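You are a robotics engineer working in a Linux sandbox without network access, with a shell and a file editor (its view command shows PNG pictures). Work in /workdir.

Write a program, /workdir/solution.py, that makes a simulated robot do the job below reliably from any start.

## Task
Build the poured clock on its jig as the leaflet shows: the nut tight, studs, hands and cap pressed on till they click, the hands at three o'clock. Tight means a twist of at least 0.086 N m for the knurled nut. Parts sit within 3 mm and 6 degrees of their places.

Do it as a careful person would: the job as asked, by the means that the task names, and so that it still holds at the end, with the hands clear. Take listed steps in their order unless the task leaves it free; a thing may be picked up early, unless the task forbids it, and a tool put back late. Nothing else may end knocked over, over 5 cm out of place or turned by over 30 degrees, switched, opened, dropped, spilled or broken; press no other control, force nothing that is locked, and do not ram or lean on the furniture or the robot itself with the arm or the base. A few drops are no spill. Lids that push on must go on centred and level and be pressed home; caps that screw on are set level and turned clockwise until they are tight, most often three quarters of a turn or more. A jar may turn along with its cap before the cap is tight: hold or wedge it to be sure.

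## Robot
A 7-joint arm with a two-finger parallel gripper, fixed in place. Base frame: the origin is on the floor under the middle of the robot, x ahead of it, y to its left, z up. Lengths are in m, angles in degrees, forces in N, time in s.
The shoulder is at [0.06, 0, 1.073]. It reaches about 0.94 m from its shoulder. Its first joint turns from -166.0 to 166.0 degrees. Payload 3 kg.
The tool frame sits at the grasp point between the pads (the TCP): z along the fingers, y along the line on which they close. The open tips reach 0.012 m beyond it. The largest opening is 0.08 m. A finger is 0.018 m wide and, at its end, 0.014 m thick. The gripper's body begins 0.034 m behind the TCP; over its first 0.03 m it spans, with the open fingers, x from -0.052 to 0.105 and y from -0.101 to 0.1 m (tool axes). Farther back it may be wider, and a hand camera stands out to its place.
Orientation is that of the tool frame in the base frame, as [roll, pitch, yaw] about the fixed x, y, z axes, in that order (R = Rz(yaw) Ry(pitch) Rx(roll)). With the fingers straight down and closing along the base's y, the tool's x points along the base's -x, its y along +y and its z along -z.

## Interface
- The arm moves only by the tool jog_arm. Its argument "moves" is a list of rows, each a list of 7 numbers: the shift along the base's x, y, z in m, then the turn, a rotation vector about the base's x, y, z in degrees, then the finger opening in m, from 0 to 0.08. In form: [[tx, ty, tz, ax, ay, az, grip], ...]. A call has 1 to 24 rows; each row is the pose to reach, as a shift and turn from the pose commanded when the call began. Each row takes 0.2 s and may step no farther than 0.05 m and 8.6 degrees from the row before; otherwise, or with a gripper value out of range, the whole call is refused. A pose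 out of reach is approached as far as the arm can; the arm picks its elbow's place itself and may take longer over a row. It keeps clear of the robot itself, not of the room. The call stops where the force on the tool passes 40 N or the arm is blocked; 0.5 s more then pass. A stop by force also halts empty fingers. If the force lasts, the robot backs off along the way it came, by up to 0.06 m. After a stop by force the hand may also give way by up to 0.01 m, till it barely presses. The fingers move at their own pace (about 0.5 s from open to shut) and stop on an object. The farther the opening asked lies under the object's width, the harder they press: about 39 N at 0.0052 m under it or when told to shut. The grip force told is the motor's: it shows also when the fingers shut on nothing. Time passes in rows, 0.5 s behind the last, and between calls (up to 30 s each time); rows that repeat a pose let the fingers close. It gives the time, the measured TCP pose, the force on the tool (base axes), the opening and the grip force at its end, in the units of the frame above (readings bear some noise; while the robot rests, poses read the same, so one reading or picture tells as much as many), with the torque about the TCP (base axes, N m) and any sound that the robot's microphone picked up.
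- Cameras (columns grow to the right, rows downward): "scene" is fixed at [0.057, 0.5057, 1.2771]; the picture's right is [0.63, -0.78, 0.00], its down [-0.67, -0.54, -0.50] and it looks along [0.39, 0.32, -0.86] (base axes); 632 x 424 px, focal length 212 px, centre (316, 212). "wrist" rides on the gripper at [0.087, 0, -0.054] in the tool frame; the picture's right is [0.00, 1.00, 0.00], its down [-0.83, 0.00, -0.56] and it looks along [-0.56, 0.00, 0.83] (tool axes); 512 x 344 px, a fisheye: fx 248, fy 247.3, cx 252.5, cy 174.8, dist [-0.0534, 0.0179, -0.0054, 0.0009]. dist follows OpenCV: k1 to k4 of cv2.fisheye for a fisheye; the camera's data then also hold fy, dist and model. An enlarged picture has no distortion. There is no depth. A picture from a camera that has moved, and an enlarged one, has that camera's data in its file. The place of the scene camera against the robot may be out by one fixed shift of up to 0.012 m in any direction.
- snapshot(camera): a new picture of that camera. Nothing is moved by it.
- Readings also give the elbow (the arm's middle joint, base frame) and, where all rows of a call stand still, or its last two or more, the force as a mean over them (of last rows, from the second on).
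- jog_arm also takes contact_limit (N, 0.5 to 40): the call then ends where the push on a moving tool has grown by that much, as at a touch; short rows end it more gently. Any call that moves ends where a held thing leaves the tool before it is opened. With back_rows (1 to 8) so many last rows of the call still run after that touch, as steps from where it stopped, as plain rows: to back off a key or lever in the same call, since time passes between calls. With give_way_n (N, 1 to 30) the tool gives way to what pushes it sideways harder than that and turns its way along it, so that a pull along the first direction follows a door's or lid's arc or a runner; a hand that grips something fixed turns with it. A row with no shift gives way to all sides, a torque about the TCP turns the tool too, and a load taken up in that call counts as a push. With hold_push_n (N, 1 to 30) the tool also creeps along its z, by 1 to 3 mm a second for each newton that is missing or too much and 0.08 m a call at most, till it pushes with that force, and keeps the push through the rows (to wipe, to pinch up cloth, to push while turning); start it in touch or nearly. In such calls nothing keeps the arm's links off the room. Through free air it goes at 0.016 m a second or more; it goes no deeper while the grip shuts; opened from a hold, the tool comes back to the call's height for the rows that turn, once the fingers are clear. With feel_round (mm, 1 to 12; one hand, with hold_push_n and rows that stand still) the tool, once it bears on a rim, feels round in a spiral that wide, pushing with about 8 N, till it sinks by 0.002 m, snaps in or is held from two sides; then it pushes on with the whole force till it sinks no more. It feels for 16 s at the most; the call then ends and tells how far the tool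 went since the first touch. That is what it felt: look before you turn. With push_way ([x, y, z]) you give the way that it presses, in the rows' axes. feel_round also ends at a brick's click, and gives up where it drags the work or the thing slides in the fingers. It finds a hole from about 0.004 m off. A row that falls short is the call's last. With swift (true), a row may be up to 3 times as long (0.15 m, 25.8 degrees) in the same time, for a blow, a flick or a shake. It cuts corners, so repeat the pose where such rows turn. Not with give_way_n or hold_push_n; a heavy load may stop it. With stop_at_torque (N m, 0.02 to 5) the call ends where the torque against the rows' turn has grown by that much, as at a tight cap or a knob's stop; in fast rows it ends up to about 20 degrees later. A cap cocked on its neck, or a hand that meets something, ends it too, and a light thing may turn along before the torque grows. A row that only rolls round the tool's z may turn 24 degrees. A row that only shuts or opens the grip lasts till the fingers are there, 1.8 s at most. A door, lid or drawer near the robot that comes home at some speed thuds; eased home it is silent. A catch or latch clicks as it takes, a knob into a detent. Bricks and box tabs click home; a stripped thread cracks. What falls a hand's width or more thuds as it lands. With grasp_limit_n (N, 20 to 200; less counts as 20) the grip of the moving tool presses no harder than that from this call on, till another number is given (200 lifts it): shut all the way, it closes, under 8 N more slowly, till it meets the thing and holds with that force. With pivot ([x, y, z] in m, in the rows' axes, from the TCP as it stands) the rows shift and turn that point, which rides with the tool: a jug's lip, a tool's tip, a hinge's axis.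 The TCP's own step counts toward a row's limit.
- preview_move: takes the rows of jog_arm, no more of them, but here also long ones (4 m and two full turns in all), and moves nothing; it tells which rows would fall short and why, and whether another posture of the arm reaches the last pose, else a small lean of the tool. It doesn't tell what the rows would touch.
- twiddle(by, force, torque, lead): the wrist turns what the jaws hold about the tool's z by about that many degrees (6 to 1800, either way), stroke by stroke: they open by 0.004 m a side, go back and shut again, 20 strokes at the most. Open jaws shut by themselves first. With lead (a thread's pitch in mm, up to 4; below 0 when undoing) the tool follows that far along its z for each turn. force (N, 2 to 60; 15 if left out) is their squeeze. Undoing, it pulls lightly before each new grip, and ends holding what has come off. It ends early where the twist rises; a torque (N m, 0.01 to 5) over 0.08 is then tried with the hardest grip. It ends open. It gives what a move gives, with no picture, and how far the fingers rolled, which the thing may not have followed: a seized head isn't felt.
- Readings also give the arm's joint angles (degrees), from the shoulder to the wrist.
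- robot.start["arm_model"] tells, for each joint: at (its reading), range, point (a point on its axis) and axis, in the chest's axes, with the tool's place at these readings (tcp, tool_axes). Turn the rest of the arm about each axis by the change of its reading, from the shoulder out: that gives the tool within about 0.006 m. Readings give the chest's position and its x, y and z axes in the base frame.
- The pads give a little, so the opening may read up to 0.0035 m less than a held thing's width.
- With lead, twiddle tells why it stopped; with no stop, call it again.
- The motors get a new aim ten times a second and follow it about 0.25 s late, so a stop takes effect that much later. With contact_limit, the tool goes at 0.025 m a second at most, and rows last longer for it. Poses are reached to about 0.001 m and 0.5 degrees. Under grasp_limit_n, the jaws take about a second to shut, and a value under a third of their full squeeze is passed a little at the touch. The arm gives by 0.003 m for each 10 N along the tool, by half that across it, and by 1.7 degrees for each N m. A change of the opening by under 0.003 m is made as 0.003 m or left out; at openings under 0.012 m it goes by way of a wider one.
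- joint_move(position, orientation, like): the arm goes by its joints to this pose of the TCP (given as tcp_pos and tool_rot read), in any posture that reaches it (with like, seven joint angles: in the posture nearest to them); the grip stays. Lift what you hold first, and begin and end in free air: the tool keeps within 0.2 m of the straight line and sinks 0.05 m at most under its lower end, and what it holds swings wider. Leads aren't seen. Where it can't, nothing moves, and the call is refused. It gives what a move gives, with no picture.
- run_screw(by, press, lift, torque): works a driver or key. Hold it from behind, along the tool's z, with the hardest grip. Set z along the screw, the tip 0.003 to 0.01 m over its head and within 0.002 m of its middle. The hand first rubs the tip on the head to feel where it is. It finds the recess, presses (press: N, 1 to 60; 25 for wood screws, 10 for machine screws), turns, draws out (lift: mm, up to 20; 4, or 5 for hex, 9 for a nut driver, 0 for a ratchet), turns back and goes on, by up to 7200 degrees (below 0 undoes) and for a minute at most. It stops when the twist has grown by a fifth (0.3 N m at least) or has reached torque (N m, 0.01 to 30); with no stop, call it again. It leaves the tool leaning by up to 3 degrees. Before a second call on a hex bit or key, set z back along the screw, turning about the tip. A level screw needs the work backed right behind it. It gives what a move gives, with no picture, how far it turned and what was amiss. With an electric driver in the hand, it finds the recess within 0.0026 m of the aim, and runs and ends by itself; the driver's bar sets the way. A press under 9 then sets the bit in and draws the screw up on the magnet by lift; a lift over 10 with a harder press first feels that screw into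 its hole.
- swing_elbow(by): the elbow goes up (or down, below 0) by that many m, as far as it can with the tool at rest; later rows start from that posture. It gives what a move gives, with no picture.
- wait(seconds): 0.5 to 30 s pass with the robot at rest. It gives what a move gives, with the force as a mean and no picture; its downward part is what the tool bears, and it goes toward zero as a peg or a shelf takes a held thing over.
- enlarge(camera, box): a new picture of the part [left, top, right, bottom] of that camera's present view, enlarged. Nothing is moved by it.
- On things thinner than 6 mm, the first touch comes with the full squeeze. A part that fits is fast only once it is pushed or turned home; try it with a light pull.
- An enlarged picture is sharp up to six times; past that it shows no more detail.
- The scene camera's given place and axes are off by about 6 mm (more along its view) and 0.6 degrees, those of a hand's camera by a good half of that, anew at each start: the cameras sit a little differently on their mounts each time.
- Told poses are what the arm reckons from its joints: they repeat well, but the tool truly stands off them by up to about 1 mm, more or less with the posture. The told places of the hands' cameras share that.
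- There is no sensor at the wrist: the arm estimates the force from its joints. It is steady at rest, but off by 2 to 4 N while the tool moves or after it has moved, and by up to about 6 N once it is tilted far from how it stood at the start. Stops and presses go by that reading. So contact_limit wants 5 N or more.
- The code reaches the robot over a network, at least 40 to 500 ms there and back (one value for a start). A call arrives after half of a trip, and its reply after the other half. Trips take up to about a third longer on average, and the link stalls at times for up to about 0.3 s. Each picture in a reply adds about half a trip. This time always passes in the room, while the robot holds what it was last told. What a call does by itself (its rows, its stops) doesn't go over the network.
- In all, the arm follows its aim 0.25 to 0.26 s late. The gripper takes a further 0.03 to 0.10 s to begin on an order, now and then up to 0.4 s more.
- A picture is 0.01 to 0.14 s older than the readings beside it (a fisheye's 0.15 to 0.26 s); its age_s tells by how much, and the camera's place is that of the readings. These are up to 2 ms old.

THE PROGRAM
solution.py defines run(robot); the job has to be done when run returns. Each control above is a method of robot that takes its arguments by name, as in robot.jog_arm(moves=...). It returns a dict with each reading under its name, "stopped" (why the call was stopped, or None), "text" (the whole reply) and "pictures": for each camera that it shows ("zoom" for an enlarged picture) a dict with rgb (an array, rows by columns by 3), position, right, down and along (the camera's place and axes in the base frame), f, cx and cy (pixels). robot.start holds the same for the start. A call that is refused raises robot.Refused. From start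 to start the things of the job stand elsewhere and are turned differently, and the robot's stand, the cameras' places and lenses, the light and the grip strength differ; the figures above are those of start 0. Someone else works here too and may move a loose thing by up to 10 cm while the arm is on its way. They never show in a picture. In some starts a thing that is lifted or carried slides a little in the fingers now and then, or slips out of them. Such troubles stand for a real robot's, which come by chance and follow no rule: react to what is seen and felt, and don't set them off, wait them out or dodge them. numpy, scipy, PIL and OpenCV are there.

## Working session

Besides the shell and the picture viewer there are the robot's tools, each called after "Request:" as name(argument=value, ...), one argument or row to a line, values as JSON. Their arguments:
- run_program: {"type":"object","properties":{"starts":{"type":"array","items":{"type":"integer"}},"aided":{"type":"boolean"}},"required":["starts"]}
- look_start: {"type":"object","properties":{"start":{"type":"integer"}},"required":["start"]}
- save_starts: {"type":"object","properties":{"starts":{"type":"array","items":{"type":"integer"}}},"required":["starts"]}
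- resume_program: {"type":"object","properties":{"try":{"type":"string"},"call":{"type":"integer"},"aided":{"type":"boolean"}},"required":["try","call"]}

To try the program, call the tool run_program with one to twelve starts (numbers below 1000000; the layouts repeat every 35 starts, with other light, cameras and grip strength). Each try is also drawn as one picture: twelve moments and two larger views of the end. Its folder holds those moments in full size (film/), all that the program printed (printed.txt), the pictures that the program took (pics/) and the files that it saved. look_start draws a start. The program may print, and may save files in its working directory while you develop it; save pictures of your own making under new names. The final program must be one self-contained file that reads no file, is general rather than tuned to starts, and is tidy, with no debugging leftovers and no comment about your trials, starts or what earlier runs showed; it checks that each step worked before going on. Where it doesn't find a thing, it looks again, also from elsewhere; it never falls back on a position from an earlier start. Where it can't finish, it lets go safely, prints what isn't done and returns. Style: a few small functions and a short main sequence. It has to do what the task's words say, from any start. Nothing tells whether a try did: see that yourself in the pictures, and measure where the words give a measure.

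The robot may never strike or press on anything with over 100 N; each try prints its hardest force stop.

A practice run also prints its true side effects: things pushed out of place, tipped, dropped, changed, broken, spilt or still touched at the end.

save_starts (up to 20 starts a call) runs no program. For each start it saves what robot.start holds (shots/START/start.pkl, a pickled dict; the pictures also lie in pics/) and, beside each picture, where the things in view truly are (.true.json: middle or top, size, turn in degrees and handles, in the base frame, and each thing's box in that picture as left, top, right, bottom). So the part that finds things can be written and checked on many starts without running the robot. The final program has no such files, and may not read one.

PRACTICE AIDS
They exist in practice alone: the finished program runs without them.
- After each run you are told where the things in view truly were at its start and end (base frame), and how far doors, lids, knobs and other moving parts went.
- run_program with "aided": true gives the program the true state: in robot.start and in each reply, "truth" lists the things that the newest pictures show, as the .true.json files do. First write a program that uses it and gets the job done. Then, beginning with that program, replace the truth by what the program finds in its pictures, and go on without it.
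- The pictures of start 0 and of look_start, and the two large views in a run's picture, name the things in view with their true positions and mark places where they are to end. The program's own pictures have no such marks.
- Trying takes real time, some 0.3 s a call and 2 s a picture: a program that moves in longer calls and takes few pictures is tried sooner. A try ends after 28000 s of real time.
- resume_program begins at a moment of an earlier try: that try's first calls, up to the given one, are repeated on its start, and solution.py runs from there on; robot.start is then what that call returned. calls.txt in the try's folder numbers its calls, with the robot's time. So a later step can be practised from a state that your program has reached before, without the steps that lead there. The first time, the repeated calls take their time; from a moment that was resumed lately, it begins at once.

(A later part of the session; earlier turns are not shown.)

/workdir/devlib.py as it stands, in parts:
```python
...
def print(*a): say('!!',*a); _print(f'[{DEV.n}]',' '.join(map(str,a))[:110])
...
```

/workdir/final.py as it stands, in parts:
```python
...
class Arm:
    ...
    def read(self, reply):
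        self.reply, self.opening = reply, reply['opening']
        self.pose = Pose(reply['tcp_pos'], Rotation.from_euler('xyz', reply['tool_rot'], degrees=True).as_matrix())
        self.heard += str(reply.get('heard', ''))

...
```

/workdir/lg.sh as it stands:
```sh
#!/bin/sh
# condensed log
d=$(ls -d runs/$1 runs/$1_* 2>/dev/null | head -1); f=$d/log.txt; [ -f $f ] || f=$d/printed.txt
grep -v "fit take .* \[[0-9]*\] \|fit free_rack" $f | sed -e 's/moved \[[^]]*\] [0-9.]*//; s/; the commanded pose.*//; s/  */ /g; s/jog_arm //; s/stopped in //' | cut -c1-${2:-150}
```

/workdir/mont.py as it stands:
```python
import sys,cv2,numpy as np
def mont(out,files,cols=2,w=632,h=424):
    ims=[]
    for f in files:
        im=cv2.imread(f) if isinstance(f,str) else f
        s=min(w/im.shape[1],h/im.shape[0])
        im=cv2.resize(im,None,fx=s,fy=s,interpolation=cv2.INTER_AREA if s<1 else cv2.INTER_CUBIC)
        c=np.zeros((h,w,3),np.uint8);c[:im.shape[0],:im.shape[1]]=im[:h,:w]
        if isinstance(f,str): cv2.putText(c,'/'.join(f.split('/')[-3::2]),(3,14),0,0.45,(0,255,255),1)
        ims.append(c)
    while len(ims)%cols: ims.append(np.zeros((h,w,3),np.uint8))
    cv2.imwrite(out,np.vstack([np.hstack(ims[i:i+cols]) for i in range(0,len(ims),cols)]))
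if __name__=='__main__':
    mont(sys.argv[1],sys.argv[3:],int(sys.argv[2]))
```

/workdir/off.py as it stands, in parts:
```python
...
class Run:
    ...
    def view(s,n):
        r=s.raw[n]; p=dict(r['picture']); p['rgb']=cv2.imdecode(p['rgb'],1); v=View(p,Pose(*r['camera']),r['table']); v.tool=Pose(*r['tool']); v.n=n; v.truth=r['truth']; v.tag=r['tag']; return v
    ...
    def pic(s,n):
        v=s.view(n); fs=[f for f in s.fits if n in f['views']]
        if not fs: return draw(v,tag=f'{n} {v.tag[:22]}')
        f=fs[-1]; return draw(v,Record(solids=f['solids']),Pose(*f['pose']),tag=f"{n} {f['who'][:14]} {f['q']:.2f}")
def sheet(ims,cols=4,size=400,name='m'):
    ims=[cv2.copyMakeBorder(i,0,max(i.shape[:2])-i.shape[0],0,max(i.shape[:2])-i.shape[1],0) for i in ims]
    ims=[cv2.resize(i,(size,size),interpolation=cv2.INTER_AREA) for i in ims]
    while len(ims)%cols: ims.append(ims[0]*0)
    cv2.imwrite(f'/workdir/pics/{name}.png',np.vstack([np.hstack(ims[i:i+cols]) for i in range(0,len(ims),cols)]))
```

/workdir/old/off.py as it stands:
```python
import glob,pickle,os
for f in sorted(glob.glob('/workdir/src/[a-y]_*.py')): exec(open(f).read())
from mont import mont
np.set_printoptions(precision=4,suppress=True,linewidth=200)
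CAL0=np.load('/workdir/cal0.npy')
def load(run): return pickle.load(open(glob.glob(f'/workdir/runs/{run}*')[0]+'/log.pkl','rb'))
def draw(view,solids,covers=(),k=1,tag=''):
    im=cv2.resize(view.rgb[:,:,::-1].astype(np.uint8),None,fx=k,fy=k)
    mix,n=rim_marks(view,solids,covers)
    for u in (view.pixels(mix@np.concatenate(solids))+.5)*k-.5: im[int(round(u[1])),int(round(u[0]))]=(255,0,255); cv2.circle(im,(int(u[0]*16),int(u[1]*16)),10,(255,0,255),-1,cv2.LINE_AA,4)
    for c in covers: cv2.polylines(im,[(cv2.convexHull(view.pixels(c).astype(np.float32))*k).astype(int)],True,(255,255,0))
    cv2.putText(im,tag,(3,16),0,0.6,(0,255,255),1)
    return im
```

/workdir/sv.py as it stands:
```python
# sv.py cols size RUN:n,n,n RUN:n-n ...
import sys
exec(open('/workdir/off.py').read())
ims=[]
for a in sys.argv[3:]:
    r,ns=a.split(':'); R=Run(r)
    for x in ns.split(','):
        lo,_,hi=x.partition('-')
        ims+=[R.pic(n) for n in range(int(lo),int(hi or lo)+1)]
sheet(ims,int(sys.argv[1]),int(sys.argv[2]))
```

```bash
cd /workdir && python3 sv.py 4 400 032_start7:178,179,180,181 032_start14:63,64,66,67; ./lg.sh 032_start11 170 | awk -F'[][ ]' '$2>=585 && $2<=830' | grep -v "free_rack" | cut -c1-165 | head -120
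```

```text
[585 1306] # [0.2143, 0.5404, 0.8008] F [-0.4, -1.3, 9.3] w 0.0108 
[586 1308] # [0.2142, 0.5402, 0.7997] F [-0.3, -3.9, 15.2] w 0.0108 {'heard': 'snap'}
[587 1309] pressed True [0.1134 0.7146 0.2134]
[588 1310] == set_stud 8 real 2236 cpu 86
[595 1321] fit examine white stud 0 [166, 167] [0.5048 0.5048 0.7515] yaw -0.1 tilt 0.0 q 1.00 | true [ 0.2 0.2 -3.5] yaw -152.0 tilt 0 z [0.74, 0.756]
[595 1321] fit examine minute hand 0 [166, 167] [0.5167 0.5192 0.7787] yaw -47.4 tilt 0.0 q 0.63 
[595 1321] grip at [0.199 0.129 0.751] yaw -15 lean 0 shift 0 tips -1.5 w 0.012 clear [16. 15. 24. 18. 31.] over -111
[597 1326] fit take white stud [166, 167, 168] [0.5047 0.5046 0.7518] yaw -0.6 tilt 0.5 q 0.97 | true [ 0.3 0.4 -3.8] yaw -152.0 tilt 0 z [0.74, 0.756]
[602 1342] fit take_aim white stud [169] [0.2151 0.572 0.8112] yaw 29.9 tilt 0.3 q 0.58 | true [-0.1 -0. -3.2] yaw -122.0 tilt 1 z [0.799, 0.816]
[602 1342] fit take_aim ring [169] [0.2144 0.571 0.785 ] yaw 0.0 tilt 0.0 q 1.00 
[602 1342] held [ 0.3929 -0.0671 10.2244] w 0.0103 42.7 aim-pose [-0.1401 -0.1441 0.2444] [12, 67, 71, 112, -74, 65, 56]
[604 1346] lowered: tool-goal [-0.272 0.4081 1.6739] F [-0.8, -1.5, 5.3]
[605 1348] # [0.2144, 0.5717, 0.8013] F [-1.8, -1.4, 10.1] w 0.0103 
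[606 1349] # [0.2148, 0.5717, 0.8001] F [-1.6, -3.9, 15.7] w 0.0101 {'heard': 'snap'}
[607 1350] pressed True [0.228 0.5081 0.4739]
[608 1352] == set_stud 10 real 2290 cpu 91
[615 1362] fit examine white stud 0 [171, 172] [0.4354 0.5273 0.7525] yaw 0.0 tilt 0.0 q 1.00 | true [-0.4 0.7 -4.5] yaw 91.0 tilt 0 z [0.74, 0.756]
[615 1362] grip at [0.135 0.096 0.753] yaw 0 lean 0 shift 5 tips -1.5 w 0.012 clear [ 8. 13. 13. 20. 47.] over -132
[617 1367] fit take white stud [171, 172, 173] [0.4354 0.5274 0.7523] yaw -0.1 tilt 0.4 q 1.00 | true [-0.4 0.6 -4.3] yaw 91.0 tilt 0 z [0.74, 0.756]
[621 1377] # [0.2635, 0.6173, 0.8488] F [0.2, -0.8, 2.2] w 0.0001 row 6: the held thing left the tool
[621 1377] !! set_stud: it slipped out of the fingers
[622 1378] # [0.2635, 0.6171, 0.8491] F [0.0, -0.7, 2.3] w 0.0202 {'heard': 'thud'}
[622 1378] == set_stud 10 real 2322 cpu 94
[634 1396] fit examine white stud 90 [178, 179] [0.4813 0.4007 0.7603] yaw 52.0 tilt 0.0 q 0.90 | true [ 2.7 3.3 -0.3] yaw 143.0 tilt 90 z [0.752, 0.769]
[634 1396] fit examine white stud 57 [178, 179] [0.4816 0.4012 0.7609] yaw 49.9 tilt 0.0 q 0.63 | true [ 2.4 2.8 -0.9] yaw 143.0 tilt 90 z [0.752, 0.769]
[634 1396] == stand_up real 2348 cpu 100
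[644 1412] grip at [0.257 0.039 0.76 ] yaw 7 lean 0 shift 2 tips -4.0 w 0.012 clear [104. 99. 48. 67. 73.] over -200
[646 1415] fit take white stud(90) [178, 179, 185] [0.4817 0.4008 0.7602] yaw 52.9 tilt 0.5 q 0.88 | true [ 2.3 3.2 -0.2] yaw 143.0 tilt 90 z [0.752, 0.769]
[651 1427] fit take_aim white stud(90) [186] [0.1478 0.4312 0.7609] yaw 29.8 tilt 0.1 q 0.58 | true [3.2 1.8 0.1] yaw 120.0 tilt 90 z [0.753, 0.769]
[651 1427] held [ 2.5433 -0.1832 8.3842] w 0.0105 39.9 aim-pose [ 0.4737 -0.025 -0.0672] [0, 61, 67, 139, -85, 54, 101]
[653 1430] lowered: tool-goal [0.191 0.2469 0.4154] F [0.2, -1.2, 1.3]
[659 1438] fit examine white stud 0 [187, 188] [0.1492 0.432 0.7458] yaw 0.0 tilt 0.0 q 0.56 | true [2.8 2. 0.2] yaw 120.0 tilt 90 z [0.738, 0.754]
[659 1438] fit examine white stud 90 [187, 188] [0.1485 0.4315 0.7457] yaw 29.8 tilt 0.0 q 0.92 | true [3.5 2.5 0.3] yaw 120.0 tilt 90 z [0.738, 0.754]
[659 1438] fit examine white stud 57 [187, 188] [0.1489 0.4319 0.7462] yaw 30.0 tilt 0.0 q 0.64 | true [ 3.1 2.1 -0.2] yaw 120.0 tilt 90 z [0.738, 0.754]
[662 1448] fit take white stud(90) [187, 188, 189] [0.1487 0.4319 0.7453] yaw 29.8 tilt 0.2 q 0.79 | true [3.3 2.1 0.7] yaw 120.0 tilt 90 z [0.738, 0.754]
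[668 1463] fit take_aim white stud(90) [190] [0.4525 0.4682 0.7796] yaw -134.7 tilt 73.1 q 0.41 | true [-1.5 -2.2 -1.6] yaw -102.0 tilt 17 z [0.767, 0.788]
[668 1463] held [-2.824 -0.0438 13.0339] w 0.0105 40.9 aim-pose [ 0.0134 -0.145 -0.1036] [-21, 77, 70, 121, -115, 53, 66]
[670 1468] # [0.446, 0.4623, 0.7739] F [0.0, -3.0, 2.5] w 0.0105 row 7: touch
[671 1485] # [0.4453, 0.4631, 0.7691] F [1.3, -6.4, 10.2] w 0.0105 {'the tool went since the first touch': [-0.0006, 0.0011, -0.0047]}
[671 1485] lowered: tool-goal [ 0. 0. -1.4054] F [1.3, -6.4, 10.2]
[677 1493] fit examine white stud 0 [191, 192] [0.4488 0.4666 0.7587] yaw -0.1 tilt 0.0 q 0.98 | true [ 0.2 0.4 -3.7] yaw -105.0 tilt 0 z [0.747, 0.763]
[677 1493] fit examine white stud 90 [191, 192] [0.449 0.4653 0.7599] yaw 89.3 tilt 0.0 q 0.56 | true [ 0. 1.7 -4.9] yaw -105.0 tilt 0 z [0.747, 0.763]
[677 1493] fit examine white stud 57 [191, 192] [0.449 0.4668 0.758 ] yaw 80.0 tilt 0.0 q 0.70 | true [ 0. 0.2 -3. ] yaw -105.0 tilt 0 z [0.747, 0.763]
[677 1493] grip at [0.187 0.063 0.759] yaw -15 lean 0 shift 0 tips -1.5 w 0.012 clear [47. 36. 19. 41. 68.] over -177
[679 1499] fit take white stud [191, 192, 193] [0.4488 0.4663 0.7591] yaw -0.4 tilt 0.2 q 0.97 | true [ 0.2 0.7 -4.1] yaw -105.0 tilt 0 z [0.747, 0.763]
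[684 1510] fit take_aim white stud [194] [0.2581 0.613 0.8118] yaw 29.8 tilt 0.3 q 0.61 | true [-0.1 1. -3.8] yaw -69.0 tilt 0 z [0.8, 0.816]
[684 1510] fit take_aim ring [194] [0.2572 0.6134 0.785 ] yaw 0.0 tilt 0.0 q 1.00 
[684 1510] held [ 0.3171 -0.1458 10.9255] w 0.0099 45.5 aim-pose [ 0.21 0.1557 -0.1473] [14, 76, 75, 100, -78, 73, 50]
[686 1514] lowered: tool-goal [ 0.2578 -0.0269 1.5731] F [-0.5, -1.6, 6.8]
[687 1516] # [0.2575, 0.6138, 0.8019] F [-0.6, -4.4, 13.3] w 0.0104 
[688 1517] # [0.2573, 0.6138, 0.801] F [-1.2, -6.9, 18.6] w 0.0104 {'heard': 'snap'}
[689 1518] pressed True [ 0.0578 -0.0269 0.7731]
[690 1519] == set_stud 11 real 2524 cpu 108
[697 1530] fit examine white stud 0 [196, 197] [0.5401 0.2726 0.7622] yaw -0.2 tilt 29.1 q 0.56 
[697 1530] fit examine hour hand 0 [196, 197] [0.5404 0.273 0.7584] yaw 49.8 tilt 0.0 q 0.85 
[697 1530] fit examine minute hand 0 [196, 197] [0.5404 0.2729 0.7587] yaw 50.0 tilt 0.0 q 0.90 
[701 1537] fit examine hour hand 0 [198, 199] [0.4704 0.2986 0.7599] yaw -41.2 tilt 0.0 q 0.92 
[701 1537] fit examine minute hand 0 [198, 199] [0.4704 0.2986 0.7601] yaw -42.6 tilt 0.0 q 0.70 
[717 1563] fit examine white stud 0 [206, 207] [0.5403 0.2728 0.7629] yaw 7.4 tilt 30.3 q 0.64 
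[717 1563] fit examine hour hand 0 [206, 207] [0.5406 0.273 0.7591] yaw 49.7 tilt 0.0 q 0.79 
[717 1563] fit examine minute hand 0 [206, 207] [0.5405 0.273 0.7593] yaw 50.0 tilt 0.0 q 0.95 
[721 1570] fit examine hour hand 0 [208, 209] [0.4702 0.2983 0.7609] yaw -41.6 tilt 0.0 q 0.89 
[721 1570] fit examine minute hand 0 [208, 209] [0.4702 0.2983 0.761 ] yaw -42.5 tilt 0.0 q 0.72 
[737 1599] fit examine white stud 0 [216, 217] [0.5392 0.2716 0.7626] yaw -0.1 tilt 0.0 q 0.56 
[737 1599] fit examine hour hand 0 [216, 217] [0.5404 0.2729 0.7587] yaw 49.8 tilt 0.0 q 0.85 
[737 1599] fit examine minute hand 0 [216, 217] [0.5403 0.2729 0.7589] yaw 50.0 tilt 0.0 q 0.92 
[741 1606] fit examine hour hand 0 [218, 219] [0.4703 0.2985 0.7597] yaw -41.2 tilt 0.0 q 0.93 
[741 1606] fit examine minute hand 0 [218, 219] [0.4702 0.2985 0.76 ] yaw -42.6 tilt 0.0 q 0.71 
[755 1632] fit examine white stud 0 [225, 226] [0.54 0.2726 0.7625] yaw 0.0 tilt 30.4 q 0.59 
[755 1632] fit examine hour hand 0 [225, 226] [0.5404 0.273 0.7587] yaw 50.3 tilt 0.0 q 0.80 
[755 1632] fit examine minute hand 0 [225, 226] [0.5403 0.273 0.759 ] yaw 50.0 tilt 0.0 q 0.93 
[759 1640] fit examine white stud 0 [227, 228] [0.4699 0.2981 0.7633] yaw 6.8 tilt 27.6 q 0.59 
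[759 1640] fit examine hour hand 0 [227, 228] [0.47 0.2983 0.7606] yaw -41.5 tilt 0.0 q 0.89 
[759 1640] fit examine minute hand 0 [227, 228] [0.47 0.2983 0.7607] yaw -42.5 tilt 0.0 q 0.72 
[820 1761] # [0.2386, 0.2174, 0.8563] F [-0.3, -2.0, 2.4] w 0.0204 {'out of reach, approached as far as the arm can': "row 1 (row 1: the arm would meet the robot's b
[820 1761] !! set_stud: the arm did not get where it was sent
[821 1763] == set_stud 11 real 2880 cpu 188
[829 1775] fit examine white stud 0 [261, 262] [0.5387 0.2713 0.7636] yaw -0.1 tilt 0.0 q 0.58 
[829 1775] fit examine hour hand 0 [261, 262] [0.5397 0.2724 0.7605] yaw 50.0 tilt 0.0 q 0.92 
[829 1775] fit examine minute hand 0 [261, 262] [0.5397 0.2724 0.7604] yaw 50.1 tilt 0.0 q 1.00 
```

View /workdir/pics/m.png

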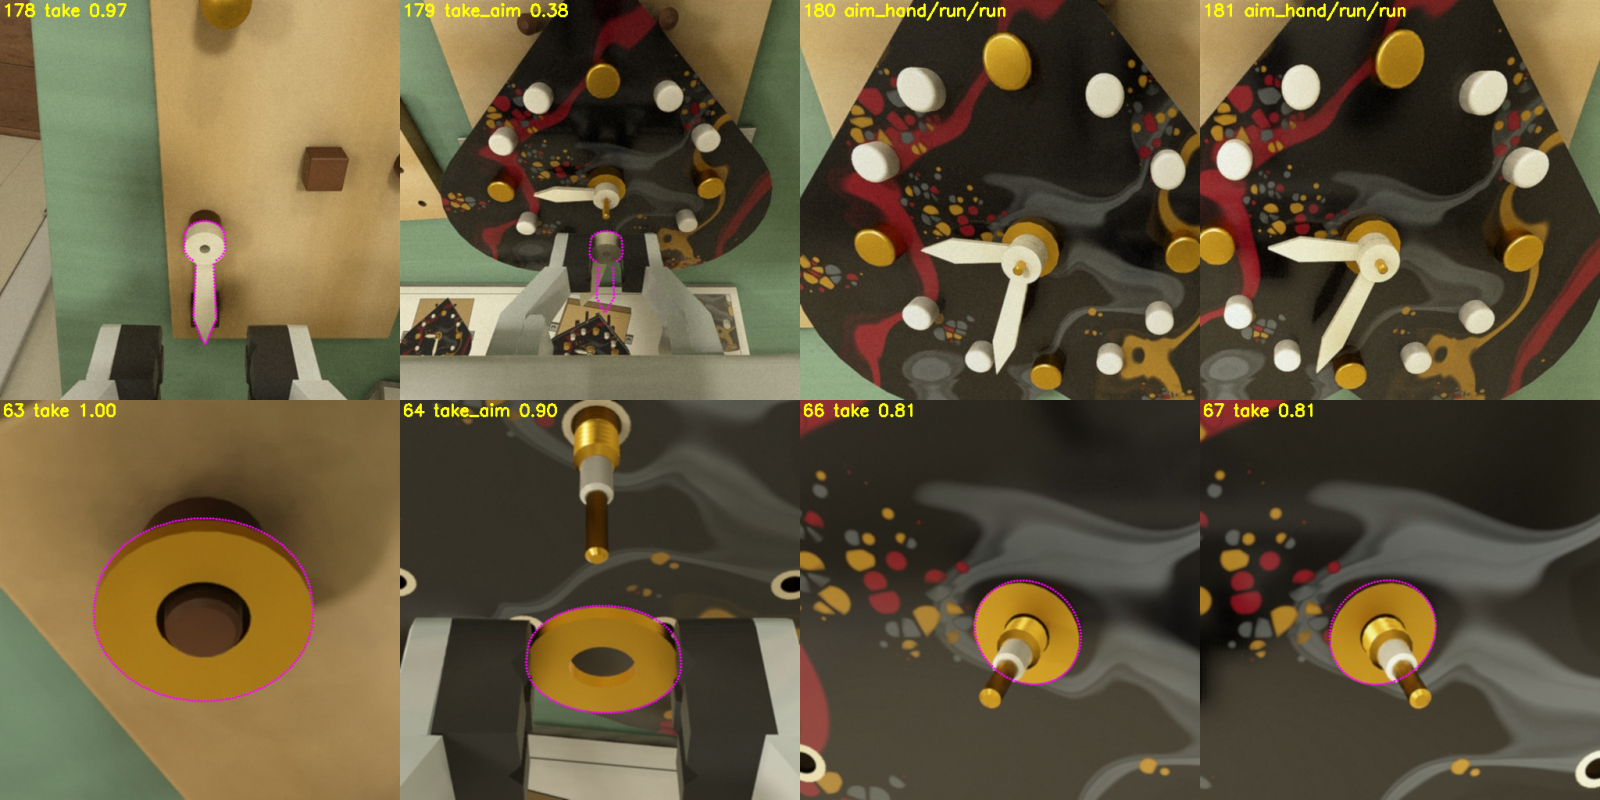

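```bash
cd /workdir && cat > t1.py <<'EOF'
exec(open('/workdir/off.py').read())
R=Run('032_start11')
for n in (173,174,175,176,177,195,200,201,202,203,204,205):
    v=R.view(n); print(n,v.tag,[(np.round(t['centre'],3).tolist(),t['tilt']) for t in v.truth if 'white' in t['name'] and abs(t['centre'][2]-.786)>.002])
Q=Run('032_start7'); v=Q.view(179); im=v.picture['rgb'][:,:,::-1]; h,w=im.shape[:2]
crop=cv2.resize(np.clip(im[int(h*.5):int(h*.9),int(w*.32):int(w*.72)]*1.8,0,255).astype(np.uint8),(600,600),interpolation=cv2.INTER_CUBIC)
sheet([crop]+[R.pic(n) for n in (174,175,176,177,195)],3,560)
EOF
python3 t1.py
```

```text
173 take/carry/put_in [([0.435, 0.528, 0.748], 0), ([0.484, 0.404, 0.76], 90)]
174 survey/find/put_in [([-0.973, 0.098, 0.006], 90), ([0.484, 0.404, 0.76], 90)]
175 examine/find/put_in [([-0.973, 0.098, 0.006], 90), ([0.484, 0.404, 0.76], 90)]
176 examine/find/put_in [([-0.973, 0.098, 0.006], 90), ([0.484, 0.404, 0.76], 90)]
177 survey/search/find [([-0.973, 0.098, 0.006], 90), ([0.484, 0.404, 0.76], 90)]
195 survey/search/find [([-0.973, 0.098, 0.006], 90)]
200 survey/search/find [([-0.973, 0.098, 0.006], 90)]
201 examine/find/put_in [([-0.973, 0.098, 0.006], 90)]
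202 examine/find/put_in [([-0.973, 0.098, 0.006], 90)]
203 survey/search/find [([-0.973, 0.098, 0.006], 90)]
204 survey/search/find [([-0.973, 0.098, 0.006], 90)]
205 survey/search/find [([-0.973, 0.098, 0.006], 90)]
```

View /workdir/pics/m.png

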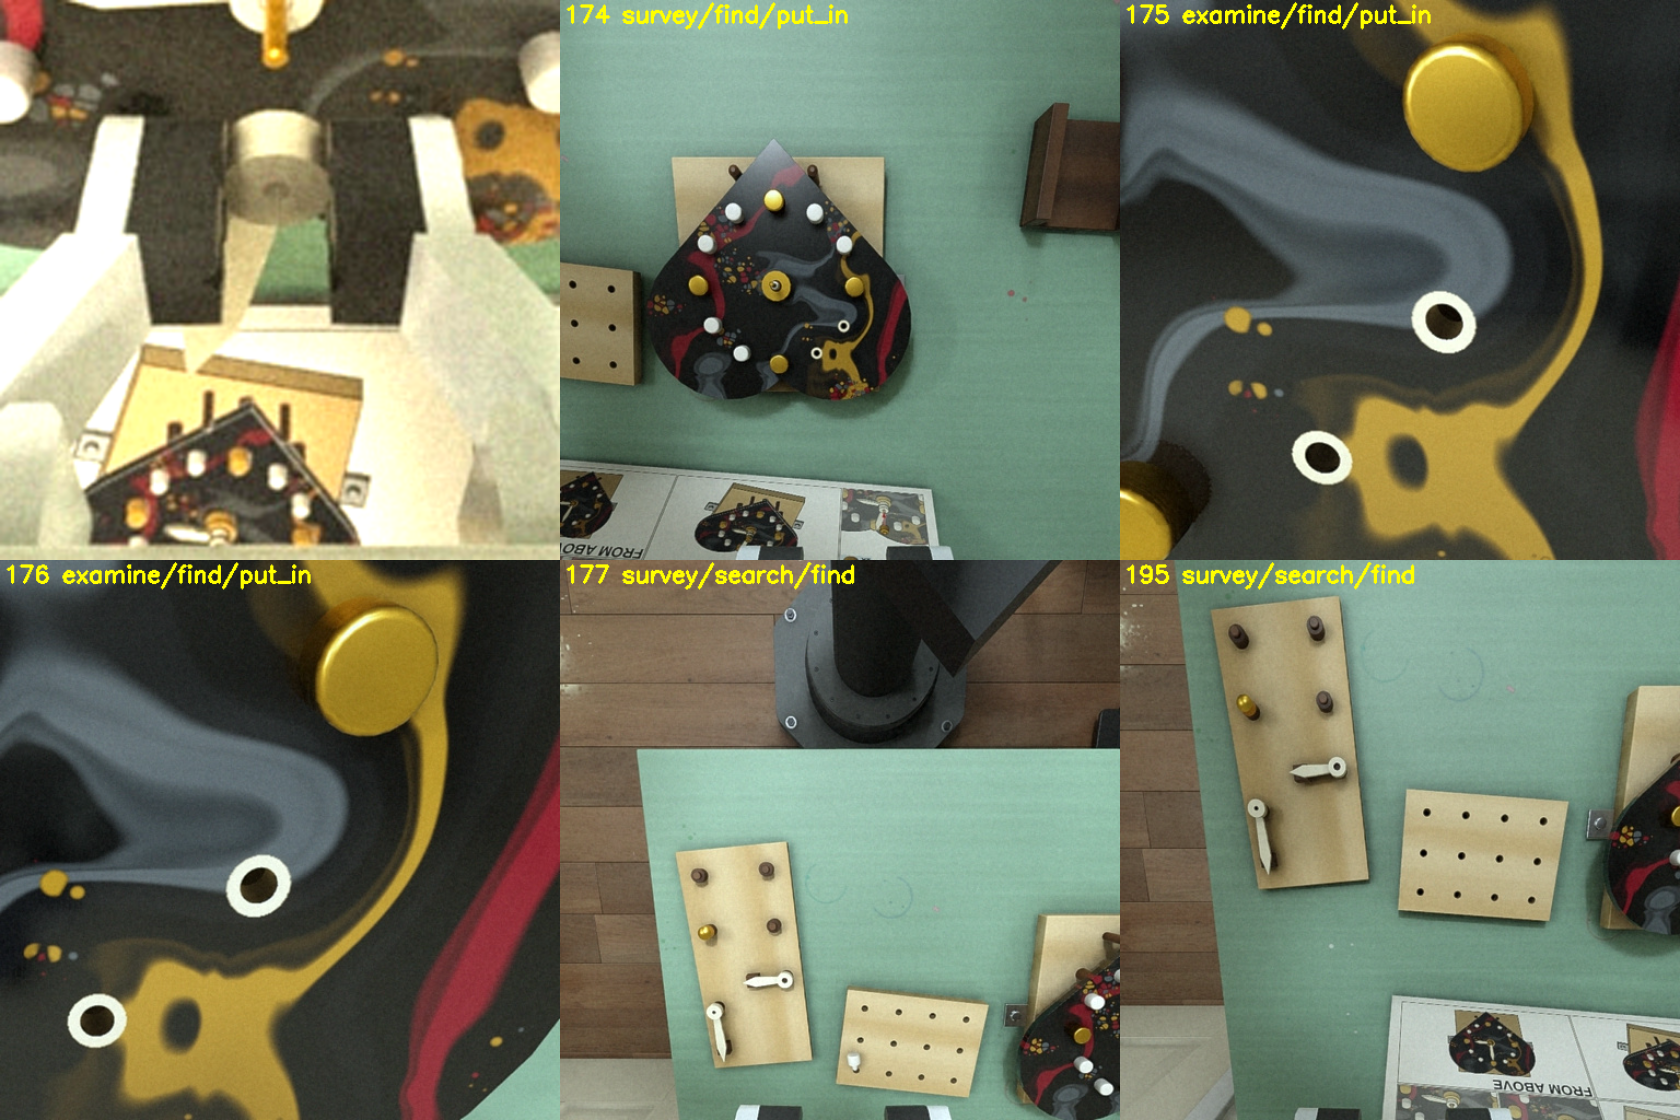

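```bash
cd /workdir && for s in 031_start9 032_start0 032_start7 032_start13 032_start17 032_start10 032_start11 032_start14; do echo "--- $s"; ./lg.sh $s 150 | grep -B4 -A4 "!! .*\(slipped\|not in the fingers\|no longer\)" | grep -v "grip at\|^--" | cut -c1-175 | head -30; done
```

```text
--- 031_start9
[387 987] fit examine white stud 0 [107, 108] [0.4435 0.5906 0.7517] yaw -0.2 tilt 0.0 q 1.00 | true [ 0.5 0.4 -3.7] yaw 131.0 tilt 0 z [0.74, 0.756]
[389 1009] fit take white stud [107, 108, 109] [0.4435 0.5907 0.7519] yaw -0.4 tilt 0.2 q 1.00 | true [ 0.5 0.3 -3.9] yaw 131.0 tilt 0 z [0.74, 0.756]
[391 1019] # [0.4445, 0.5906, 0.7643] F [2.0, 1.8, -0.7] w 0.0 row 4: the held thing left the tool
[391 1019] !! set_stud: it slipped out of the fingers
[393 1022] == set_stud 7
[401 1031] fit examine white stud 0 [112, 113] [0.4495 0.5524 0.7521] yaw -0.0 tilt 0.0 q 1.00 | true [ 0.5 -0.4 -4.1] yaw -102.0 tilt 0 z [0.74, 0.75
[401 1031] fit examine white stud 57 [112, 113] [0.4496 0.5526 0.7513] yaw 10.0 tilt 0.0 q 0.71 | true [ 0.4 -0.6 -3.3] yaw -102.0 tilt 0 z [0.74, 0.7
--- 032_start0
[582 1297] fit examine cap 0 [161, 162] [0.4987 0.1653 0.7618] yaw 0.1 tilt 0.0 q 1.00 
[584 1303] fit take cap [161, 162, 163] [0.4987 0.1654 0.7615] yaw 0.4 tilt 0.7 q 0.96 
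[588 1318] # [0.3318, 0.4728, 0.8504] F [-1.6, 0.0, 0.2] w 0.0 row 8: the held thing left the tool
[588 1318] !! set_cap: it slipped out of the fingers
[589 1320] == set_cap real 2311 cpu 92
[597 1329] fit examine cap 0 [166, 167] [0.3644 0.4163 0.7453] yaw -0.1 tilt 0.0 q 0.97 
[599 1335] fit take cap [166, 167, 168] [0.3644 0.4163 0.7448] yaw 0.0 tilt 0.4 q 0.97 
--- 032_start7
[270 722] fit examine gold stud 0 [77, 78] [ 0.6611 -0.067 0.7576] yaw 0.0 tilt 0.0 q 1.00 | true [-0.1 -0. -2.6] yaw 95.0 tilt 0 z [0.747, 0.763]
[272 727] fit take gold stud [77, 78, 79] [ 0.6608 -0.0671 0.758 ] yaw 0.1 tilt 0.1 q 0.97 | true [ 0.2 0.1 -3. ] yaw 95.0 tilt 0 z [0.747, 0.763]
[275 736] # [0.6609, -0.067, 0.8506] F [-1.3, 0.2, -0.8] w 0.0 row 6: the held thing left the tool
[275 736] !! set_stud: it slipped out of the fingers
[276 737] == set_stud 3 real 1276 cpu 36
[284 748] fit examine gold stud 0 [82, 83] [ 0.6612 -0.0676 0.7579] yaw 0.3 tilt 0.0 q 1.00 | true [-0.2 0.6 -2.9] yaw 110.0 tilt 0 z [0.747, 0.763]
[286 754] fit take gold stud [82, 83, 84] [ 0.6611 -0.0677 0.7582] yaw 0.6 tilt 0.2 q 1.00 | true [-0.1 0.7 -3.2] yaw 110.0 tilt 0 z [0.747, 0.763]
[347 872] fit examine white stud 0 [97, 98] [ 0.7293 -0.0942 0.7582] yaw 0.0 tilt 0.0 q 0.99 | true [-0.3 0.2 -3.2] yaw 95.0 tilt 0 z [0.747, 0.763]
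[349 878] fit take white stud [97, 98, 99] [ 0.7294 -0.0941 0.7582] yaw -0.1 tilt 0.2 q 1.00 | true [-0.4 0.1 -3.2] yaw 95.0 tilt 0 z [0.747, 0.763]
[352 886] # [0.7297, -0.0944, 0.8497] F [1.5, -0.4, -1.4] w 0.0 row 6: the held thing left the tool
[352 886] !! set_stud: it slipped out of the fingers
[353 888] == set_stud 1 real 1498 cpu 49
[361 898] fit examine white stud 0 [102, 103] [ 0.7289 -0.0946 0.7583] yaw -0.0 tilt 0.0 q 1.00 | true [ 0.1 0.6 -3.3] yaw 88.0 tilt 0 z [0.747, 0.763
[363 904] fit take white stud [102, 103, 104] [ 0.7289 -0.0945 0.7583] yaw -0.1 tilt 0.3 q 1.00 | true [ 0.1 0.5 -3.3] yaw 88.0 tilt 0 z [0.747, 0.763
--- 032_start13
[181 304] == put_washer brass washer real 501 cpu 25
[187 313] fit examine brass washer 0 [64, 65] [0.3842 0.2194 0.7577] yaw -0.0 tilt 0.0 q 1.00 | true [-0.2 0.6 0.3] yaw 132.0 tilt 0 z [0.757, 0.759]
[189 318] fit take brass washer [64, 65, 66] [0.3842 0.2197 0.7573] yaw -0.1 tilt 1.8 q 1.00 | true [-0.2 0.3 0.7] yaw 132.0 tilt 0 z [0.757, 0.759]
[192 326] !! put_washer: it is not in the fingers
[196 333] == put_washer brass washer real 542 cpu 29
[204 341] fit examine brass washer 0 [69, 70] [0.3843 0.2195 0.7578] yaw -0.1 tilt 0.0 q 1.00 | true [-0.3 -0.5 0.2] yaw 128.0 tilt 0 z [0.757, 0.759]
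[206 345] fit take brass washer [69, 70, 71] [0.3843 0.2196 0.7577] yaw -0.2 tilt 1.5 q 1.00 | true [-0.3 -0.6 0.3] yaw 128.0 tilt 0 z [0.757, 0.759]
--- 032_start17
[79 120] lowered: tool-goal [0.0301 0.0488 0.35 ] F [-0.5, -0.2, 0.9]
[87 130] fit examine white stud 0 [34, 35] [0.4023 0.6749 0.7519] yaw -0.1 tilt 0.0 q 1.00 | true [ 0.7 0.1 -3.9] yaw 130.0 tilt 0 z [0.74, 0.756]
[95 142] fit take white stud [34, 35, 39] [0.4023 0.6748 0.7518] yaw -0.2 tilt 0.6 q 0.54 
[95 142] !! clear_studs: it is no longer where it was
[97 145] == clear_studs real 262 cpu 15
[103 152] fit examine white stud 0 [41, 42] [0.3753 0.7579 0.7517] yaw 0.1 tilt 0.0 q 1.00 | true [-0.3 0.1 -3.7] yaw -110.0 tilt 0 z [0.74, 0.756]
[112 168] fit take white stud [41, 42, 46] [0.3753 0.7579 0.7517] yaw 0.1 tilt 0.4 q 1.00 | true [-0.3 0.1 -3.7] yaw -110.0 tilt 0 z [0.74, 0.756]
[541 1076] fit examine white stud 0 [151, 152] [0.4393 0.5082 0.7584] yaw -0.0 tilt 0.0 q 1.00 | true [-0.3 -0.2 -3.4] yaw 75.0 tilt 0 z [0.747, 0.763
[543 1082] fit take white stud [151, 152, 153] [0.4393 0.5082 0.7585] yaw -0.3 tilt 0.4 q 1.00 | true [-0.3 -0.2 -3.5] yaw 75.0 tilt 0 z [0.747, 0.763
[547 1091] # [0.216, 0.7134, 0.8225] F [-0.2, 0.1, 1.4] w 0.0 row 10: the held thing left the tool
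[547 1091] !! set_stud: it slipped out of the fingers
[549 1094] == set_stud 8 real 2077 cpu 81
[555 1099] fit examine white stud 0 [155, 156] [0.2333 0.7084 0.7913] yaw -0.0 tilt 0.0 q 1.00 | true [-0.3 -0.4 1.7] yaw 48.0 tilt 180 z [0.785, 0.80
[555 1099] fit examine white stud 57 [155, 156] [0.2313 0.7079 0.7942] yaw 19.6 tilt 0.0 q 0.59 | true [ 1.7 0.1 -1.2] yaw 48.0 tilt 180 z [0.785, 0.8
[555 1099] == stand_up real 2092 cpu 84
--- 032_start10
[138 239] == put_washer brass washer real 411 cpu 18
[144 247] fit examine brass washer 0 [48, 49] [ 0.572 -0.1777 0.7582] yaw -0.0 tilt 0.0 q 1.00 | true [-0. -0.3 -0.2] yaw 83.0 tilt 0 z [0.757, 0.759]
[146 252] fit take brass washer [48, 49, 50] [ 0.5718 -0.1777 0.7582] yaw -0.3 tilt 1.3 q 0.91 | true [ 0.2 -0.3 -0.2] yaw 83.0 tilt 0 z [0.757, 0.759
[149 259] !! put_washer: it is not in the fingers
[153 267] == put_washer brass washer real 450 cpu 21
[161 275] fit examine brass washer 0 [53, 54] [ 0.5715 -0.1779 0.7578] yaw 0.2 tilt 0.0 q 1.00 | true [ 0.5 -0.1 0.2] yaw 67.0 tilt 0 z [0.757, 0.759]
[163 279] fit take brass washer [53, 54, 55] [ 0.5712 -0.178 0.758 ] yaw -0.0 tilt 1.5 q 0.99 | true [ 0.8 -0. -0. ] yaw 67.0 tilt 0 z [0.757, 0.759]
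[376 774] == set_stud 5 real 1389 cpu 50
[383 781] fit examine white stud 0 [102, 103] [0.8987 0.1729 0.7513] yaw 0.0 tilt 0.0 q 0.98 | true [ 0.3 0.1 -3.3] yaw -52.0 tilt 0 z [0.74, 0.756]
[386 791] fit take white stud [102, 103, 104] [0.8988 0.1727 0.7511] yaw 0.1 tilt 0.1 q 0.50 
[386 791] !! set_stud: it is no longer where it was
[388 794] == set_stud 5 real 1414 cpu 53
[397 807] fit examine hour hand 0 [107, 108] [ 0.6958 -0.1971 0.7587] yaw -6.8 tilt 0.0 q 0.78 
[397 807] fit examine minute hand 0 [107, 108] [ 0.6956 -0.1971 0.7591] yaw -6.5 tilt 0.0 q 0.92 | true [23.4 -2.9 0.9] yaw -97.0 tilt 0 z [0.757, 0.7
[405 819] fit examine white stud 0 [111, 112] [ 0.8684 -0.0757 0.7512] yaw -0.1 tilt 0.0 q 1.00 | true [ 0.6 -0.3 -3.2] yaw -25.0 tilt 0 z [0.74, 0.75
--- 032_start11
[231 598] == set_stud 12 real 1093 cpu 29
[237 608] fit examine gold stud 0 [70, 71] [0.2305 0.3751 0.751 ] yaw -0.2 tilt 0.0 q 0.99 | true [-0.5 -0.1 -3. ] yaw -88.0 tilt 0 z [0.74, 0.756]
[239 613] fit take gold stud [70, 71, 72] [0.2305 0.3751 0.751 ] yaw -0.4 tilt 0.1 q 0.51 
[239 613] !! set_stud: it is no longer where it was
[241 616] == set_stud 12 real 1116 cpu 32
[249 626] fit examine gold stud 0 [75, 76] [0.1755 0.448 0.7457] yaw 0.1 tilt 0.0 q 0.93 | true [-0.5 -0. 2.3] yaw 160.0 tilt 180 z [0.74, 0.756]
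[249 626] fit examine gold stud 50 [75, 76] [0.1756 0.4473 0.7461] yaw 39.8 tilt 0.0 q 0.60 | true [-0.6 0.7 1.9] yaw 160.0 tilt 180 z [0.74, 0.756]
[249 626] == stand_up real 1134 cpu 34
[615 1362] fit examine white stud 0 [171, 172] [0.4354 0.5273 0.7525] yaw 0.0 tilt 0.0 q 1.00 | true [-0.4 0.7 -4.5] yaw 91.0 tilt 0 z [0.74, 0.756]
[617 1367] fit take white stud [171, 172, 173] [0.4354 0.5274 0.7523] yaw -0.1 tilt 0.4 q 1.00 | true [-0.4 0.6 -4.3] yaw 91.0 tilt 0 z [0.74, 0.756]
[621 1377] # [0.2635, 0.6173, 0.8488] F [0.2, -0.8, 2.2] w 0.0001 row 6: the held thing left the tool
[621 1377] !! set_stud: it slipped out of the fingers
[622 1378] # [0.2635, 0.6171, 0.8491] F [0.0, -0.7, 2.3] w 0.0202 {'heard': 'thud'}
[622 1378] == set_stud 10 real 2322 cpu 94
[634 1396] fit examine white stud 90 [178, 179] [0.4813 0.4007 0.7603] yaw 52.0 tilt 0.0 q 0.90 | true [ 2.7 3.3 -0.3] yaw 143.0 tilt 90 z [0.752, 0.7
[634 1396] fit examine white stud 57 [178, 179] [0.4816 0.4012 0.7609] yaw 49.9 tilt 0.0 q 0.63 | true [ 2.4 2.8 -0.9] yaw 143.0 tilt 90 z [0.752, 0.7
--- 032_start14
[58 117] == clear_studs real 189 cpu 7
[64 124] fit examine gold stud 0 [26, 27] [0.4159 0.52 0.751 ] yaw -0.2 tilt 0.0 q 1.00 | true [ 0.1 1. -3. ] yaw 50.0 tilt 0 z [0.74, 0.756]
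[72 138] fit take gold stud [26, 27, 31] [0.4159 0.52 0.7511] yaw -0.4 tilt 0.3 q 0.50 
[72 138] !! clear_studs: it is no longer where it was
[74 142] == clear_studs real 232 cpu 11
[80 150] fit examine gold stud 90 [33, 34] [0.3669 0.5487 0.7481] yaw 149.8 tilt 0.0 q 0.94 | true [-2.9 2.3 -0.1] yaw 60.0 tilt 90 z [0.738, 0.757]
[80 150] fit examine cap 90 [33, 34] [0.367 0.5494 0.7499] yaw -30.2 tilt 0.0 q 0.57 
[80 150] == stand_up real 247 cpu 14
[188 384] fit take_aim brass washer [64] [0.272 0.4848 0.8326] yaw 45.0 tilt 1.1 q 0.90 | true [-0. 0.2 0.4] yaw -179.0 tilt 1 z [0.831, 0.834]
[188 384] held [0.1381 0.0976 9.1779] w 0.0188 9.6 aim-pose [ 0.5486 -0.156 -0.0659] [36, 22, 28, 131, -20, 31, 21]
[190 389] # [0.273, 0.4847, 0.8014] F [-2.0, 1.6, 1.2] w 0.018 row 11: touch
[191 391] # [0.2726, 0.4848, 0.797] F [-2.1, 1.5, 0.5] w 0.0166 row 3: the held thing left the tool
[191 391] !! put_washer: it slipped out of the fingers
[193 394] == put_washer brass washer real 642 cpu 28
[199 401] fit examine brass washer 0 [66, 67] [0.2721 0.4844 0.7865] yaw 0.3 tilt 0.0 q 0.92 | true [-0.1 0.6 -0.5] yaw 172.0 tilt 0 z [0.785, 0.787]
[201 405] fit take brass washer [66, 67, 68] [0.2723 0.4846 0.7857] yaw 0.5 tilt 1.6 q 0.81 | true [-0.3 0.4 0.3] yaw 172.0 tilt 0 z [0.785, 0.787]
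[202 409] # [0.2666, 0.4789, 0.7987] F [-1.5, -0.5, 1.4] w 0.0276 row 14: touch
[204 413] !! put_washer: it is not in the fingers
[205 414] == put_washer brass washer real 675 cpu 30
[211 421] fit examine brass washer 0 [70, 71] [0.2719 0.4842 0.7868] yaw 0.1 tilt 0.0 q 0.92 | true [ 0.1 0.8 -0.8] yaw 172.0 tilt 0 z [0.785, 0.786]
[213 426] fit take brass washer [70, 71, 72] [0.2722 0.4847 0.7852] yaw 0.1 tilt 1.4 q 0.71 | true [-0.2 0.3 0.8] yaw 172.0 tilt 0 z [0.785, 0.786]
[227 453] == put_washer brass washer real 765 cpu 35
[233 460] fit examine brass washer 0 [78, 79] [0.2721 0.4845 0.7861] yaw -0.1 tilt 0.0 q 0.92 | true [-0.1 0.5 -0.1] yaw 172.0 tilt 0 z [0.785, 0.787]
[235 467] fit take brass washer [78, 79, 80] [0.2722 0.4845 0.786 ] yaw -0.3 tilt 1.0 q 0.87 | true [-0.2 0.5 -0. ] yaw 172.0 tilt 0 z [0.785, 0.787]
[238 474] !! put_washer: it is not in the fingers
[239 476] !! Stopped at the brass washer: put_washer failed again and again. Not done: the brass washer, the nut, tightening the nut, finding the hole
[241 480] end real 822 cpu 37
```

```bash
cd /workdir && ./lg.sh 032_start7 260 | awk -F'[][ ]' '$2>=518 && $2<=537' | cut -c1-260; for s in 0 1 2 4 6 7 8 13 14 17 10 11; do echo "s$s $(grep -A1 'take_aim brass' runs/032_start$s/log.txt | grep held | sed 's/.*\] w //; s/aim-pose.*//' | tr '\n' ' ') | $(grep -A1 'take_aim rubber' runs/032_start$s/log.txt | grep held | sed 's/.*\] w //; s/aim-pose.*//' | tr '\n' ' ') | hands q $(grep 'take_aim \(hour\|minute\)' runs/032_start$s/log.txt | sed 's/.* q //; s/moved//; s/|.*//' | tr -s ' ' | tr '\n' ';') feel $(grep -c 'since the first touch' runs/032_start$s/log.txt) notclicked $(grep -c 'pressed False' runs/032_start$s/log.txt) tw $(grep 'twiddle' runs/032_start$s/log.txt | sed "s/.*w [0-9.]* \(the twist\)\?.*rolled':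 \([0-9]*\).*/\2\1/; s/the twist/!/" | tr '\n' ' ')"; done
```

```text
[519 1206] fit take white stud(90) [138, 139, 144] [0.4571 0.152 0.7458] yaw -169.7 tilt 0.1 q 0.89 | true [-4.1 0. 0.2] yaw 100.0 tilt 90 z [0.739, 0.753]
[525 1222] fit take_aim white stud(90) [145] [0.5102 0.1502 0.761 ] yaw -14.7 tilt 0.1 q 0.49 | true [ 2.8 -0.2 0. ] yaw -105.0 tilt 90 z [0.754, 0.768]
[525 1222] held [3.7679 0.1189 8.5354] w 0.0106 30.3 aim-pose [-0.1743 -0.4431 -0.0787] [8, 25, 8, 140, -14, 16, -136]
[527 1226] lowered: tool-goal [-0.0183 0.0098 0.5528] F [-0.7, 1.3, -0.7]
[534 1240] fit examine white stud 0 [146, 147] [0.511 0.1492 0.7451] yaw 0.1 tilt 0.0 q 0.59 | true [ 2. -0.2 0.9] yaw -105.0 tilt 90 z [0.739, 0.753]
[534 1240] fit examine white stud 90 [146, 147] [0.5099 0.1496 0.7457] yaw -13.0 tilt 0.0 q 0.83 | true [ 3.1 -0.6 0.3] yaw -105.0 tilt 90 z [0.739, 0.753]
[534 1240] fit examine white stud 57 [146, 147] [0.5106 0.1494 0.7458] yaw -9.7 tilt 0.0 q 0.69 | true [ 2.4 -0.4 0.2] yaw -105.0 tilt 90 z [0.739, 0.753]
[536 1251] # [0.5028, 0.1508, 0.8065] F [-2.7, 0.6, -2.7] w 0.0207 {'out of reach, approached as far as the arm can': 'row 3 (row 3: joint 6 at its end (1 is at the shoulder); short by 0.006 m and 0.0 degrees)'}
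[536 1251] !! set_stud: the arm did not get where it was sent
s0 0.0191 15.1   | 0.0257 13.5   | hands q 0.91 [ 0.1 -0.1 0.5] 1.1 ;0.45 [ 0.1 -0.1 -0. ] 0.8 ; feel 3 notclicked 0 tw 720 720 720 12! 22! 60! 
s1 0.019 15.9   | 0.0258 12.5   | hands q 0.91 [-0.1 -0.2 -0.3] 0.7 ;0.64 [-0. 0.1 -0.3] 1.3 ; feel 2 notclicked 2 tw 720 720 720 23! 60! 2! 
s2 0.0182 8.5   | 0.0263 11.3   | hands q 0.90 [-0.2 -0. -0.3] 0.6 ;0.42 [0. 0. 0.] 0.5 ; feel 2 notclicked 2 tw 720 720 720 2! 59! 59! 
s4 0.0193 11.8   | 0.0273 14.5   | hands q 0.79 [-0. -0.1 0.1] 0.7 ;0.58 [-0. 0.1 0.2] 0.8 ; feel 0 notclicked 1 tw 720 720 720 12! 42! 2! 
s6 0.0192 18.3   | 0.0259 11.5   | hands q 0.95 [-0.2 -0.2 0. ] 1.1 ;0.58 [0.1 0.1 0.5] 1.3 ; feel 5 notclicked 0 tw 720 720 720 12! 77! 2! 
s7 0.0189 12.1   | 0.0266 13.5   | hands q 0.90 [-0.1 -0.1 0.1] 0.8 ;0.38 [ 0. -0. -0.] 0.7 ; feel 4 notclicked 0 tw 720 720 686! 60! 2! 
s8 0.0191 14.5   | 0.0267 15.1   | hands q 0.89 [-0.3 -0. -0.1] 0.9 ;0.50 [ 0.1 0. -0.1] 1.1 ; feel 3 notclicked 1 tw 720 720 720 22! 2! 12! 
s13 0.0183 5.0   | 0.0267 8.4   | hands q 0.84 [ 0. -0.1 -0.2] 0.7 ;0.33 [-0.1 0.1 0. ] 0.9 ; feel 2 notclicked 0 tw 720 720 720 2! 60! 2! 
s14 0.0188 9.6   | 0.0264 12.0   | hands q  feel 2 notclicked 0 tw 
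s17 0.0184 3.8   | 0.0268 11.8   | hands q 0.91 [ 0. -0.2 -0.1] 1.1 ;0.46 [0.1 0. 0.5] 0.6 ; feel 5 notclicked 1 tw 720 720 720 2! 11! 12! 
s10 0.0182 5.2   | 0.0258 4.9   | hands q 0.93 [-0. -0.2 0.1] 0.9 ;0.49 [0. 0.1 0.2] 0.8 ; feel 4 notclicked 0 tw 720 720 720 12! 22! 48! 
s11 0.0189 15.8   | 0.0265 22.2   | hands q  feel 2 notclicked 0 tw 720 720 720 46! 22! 59! 
```

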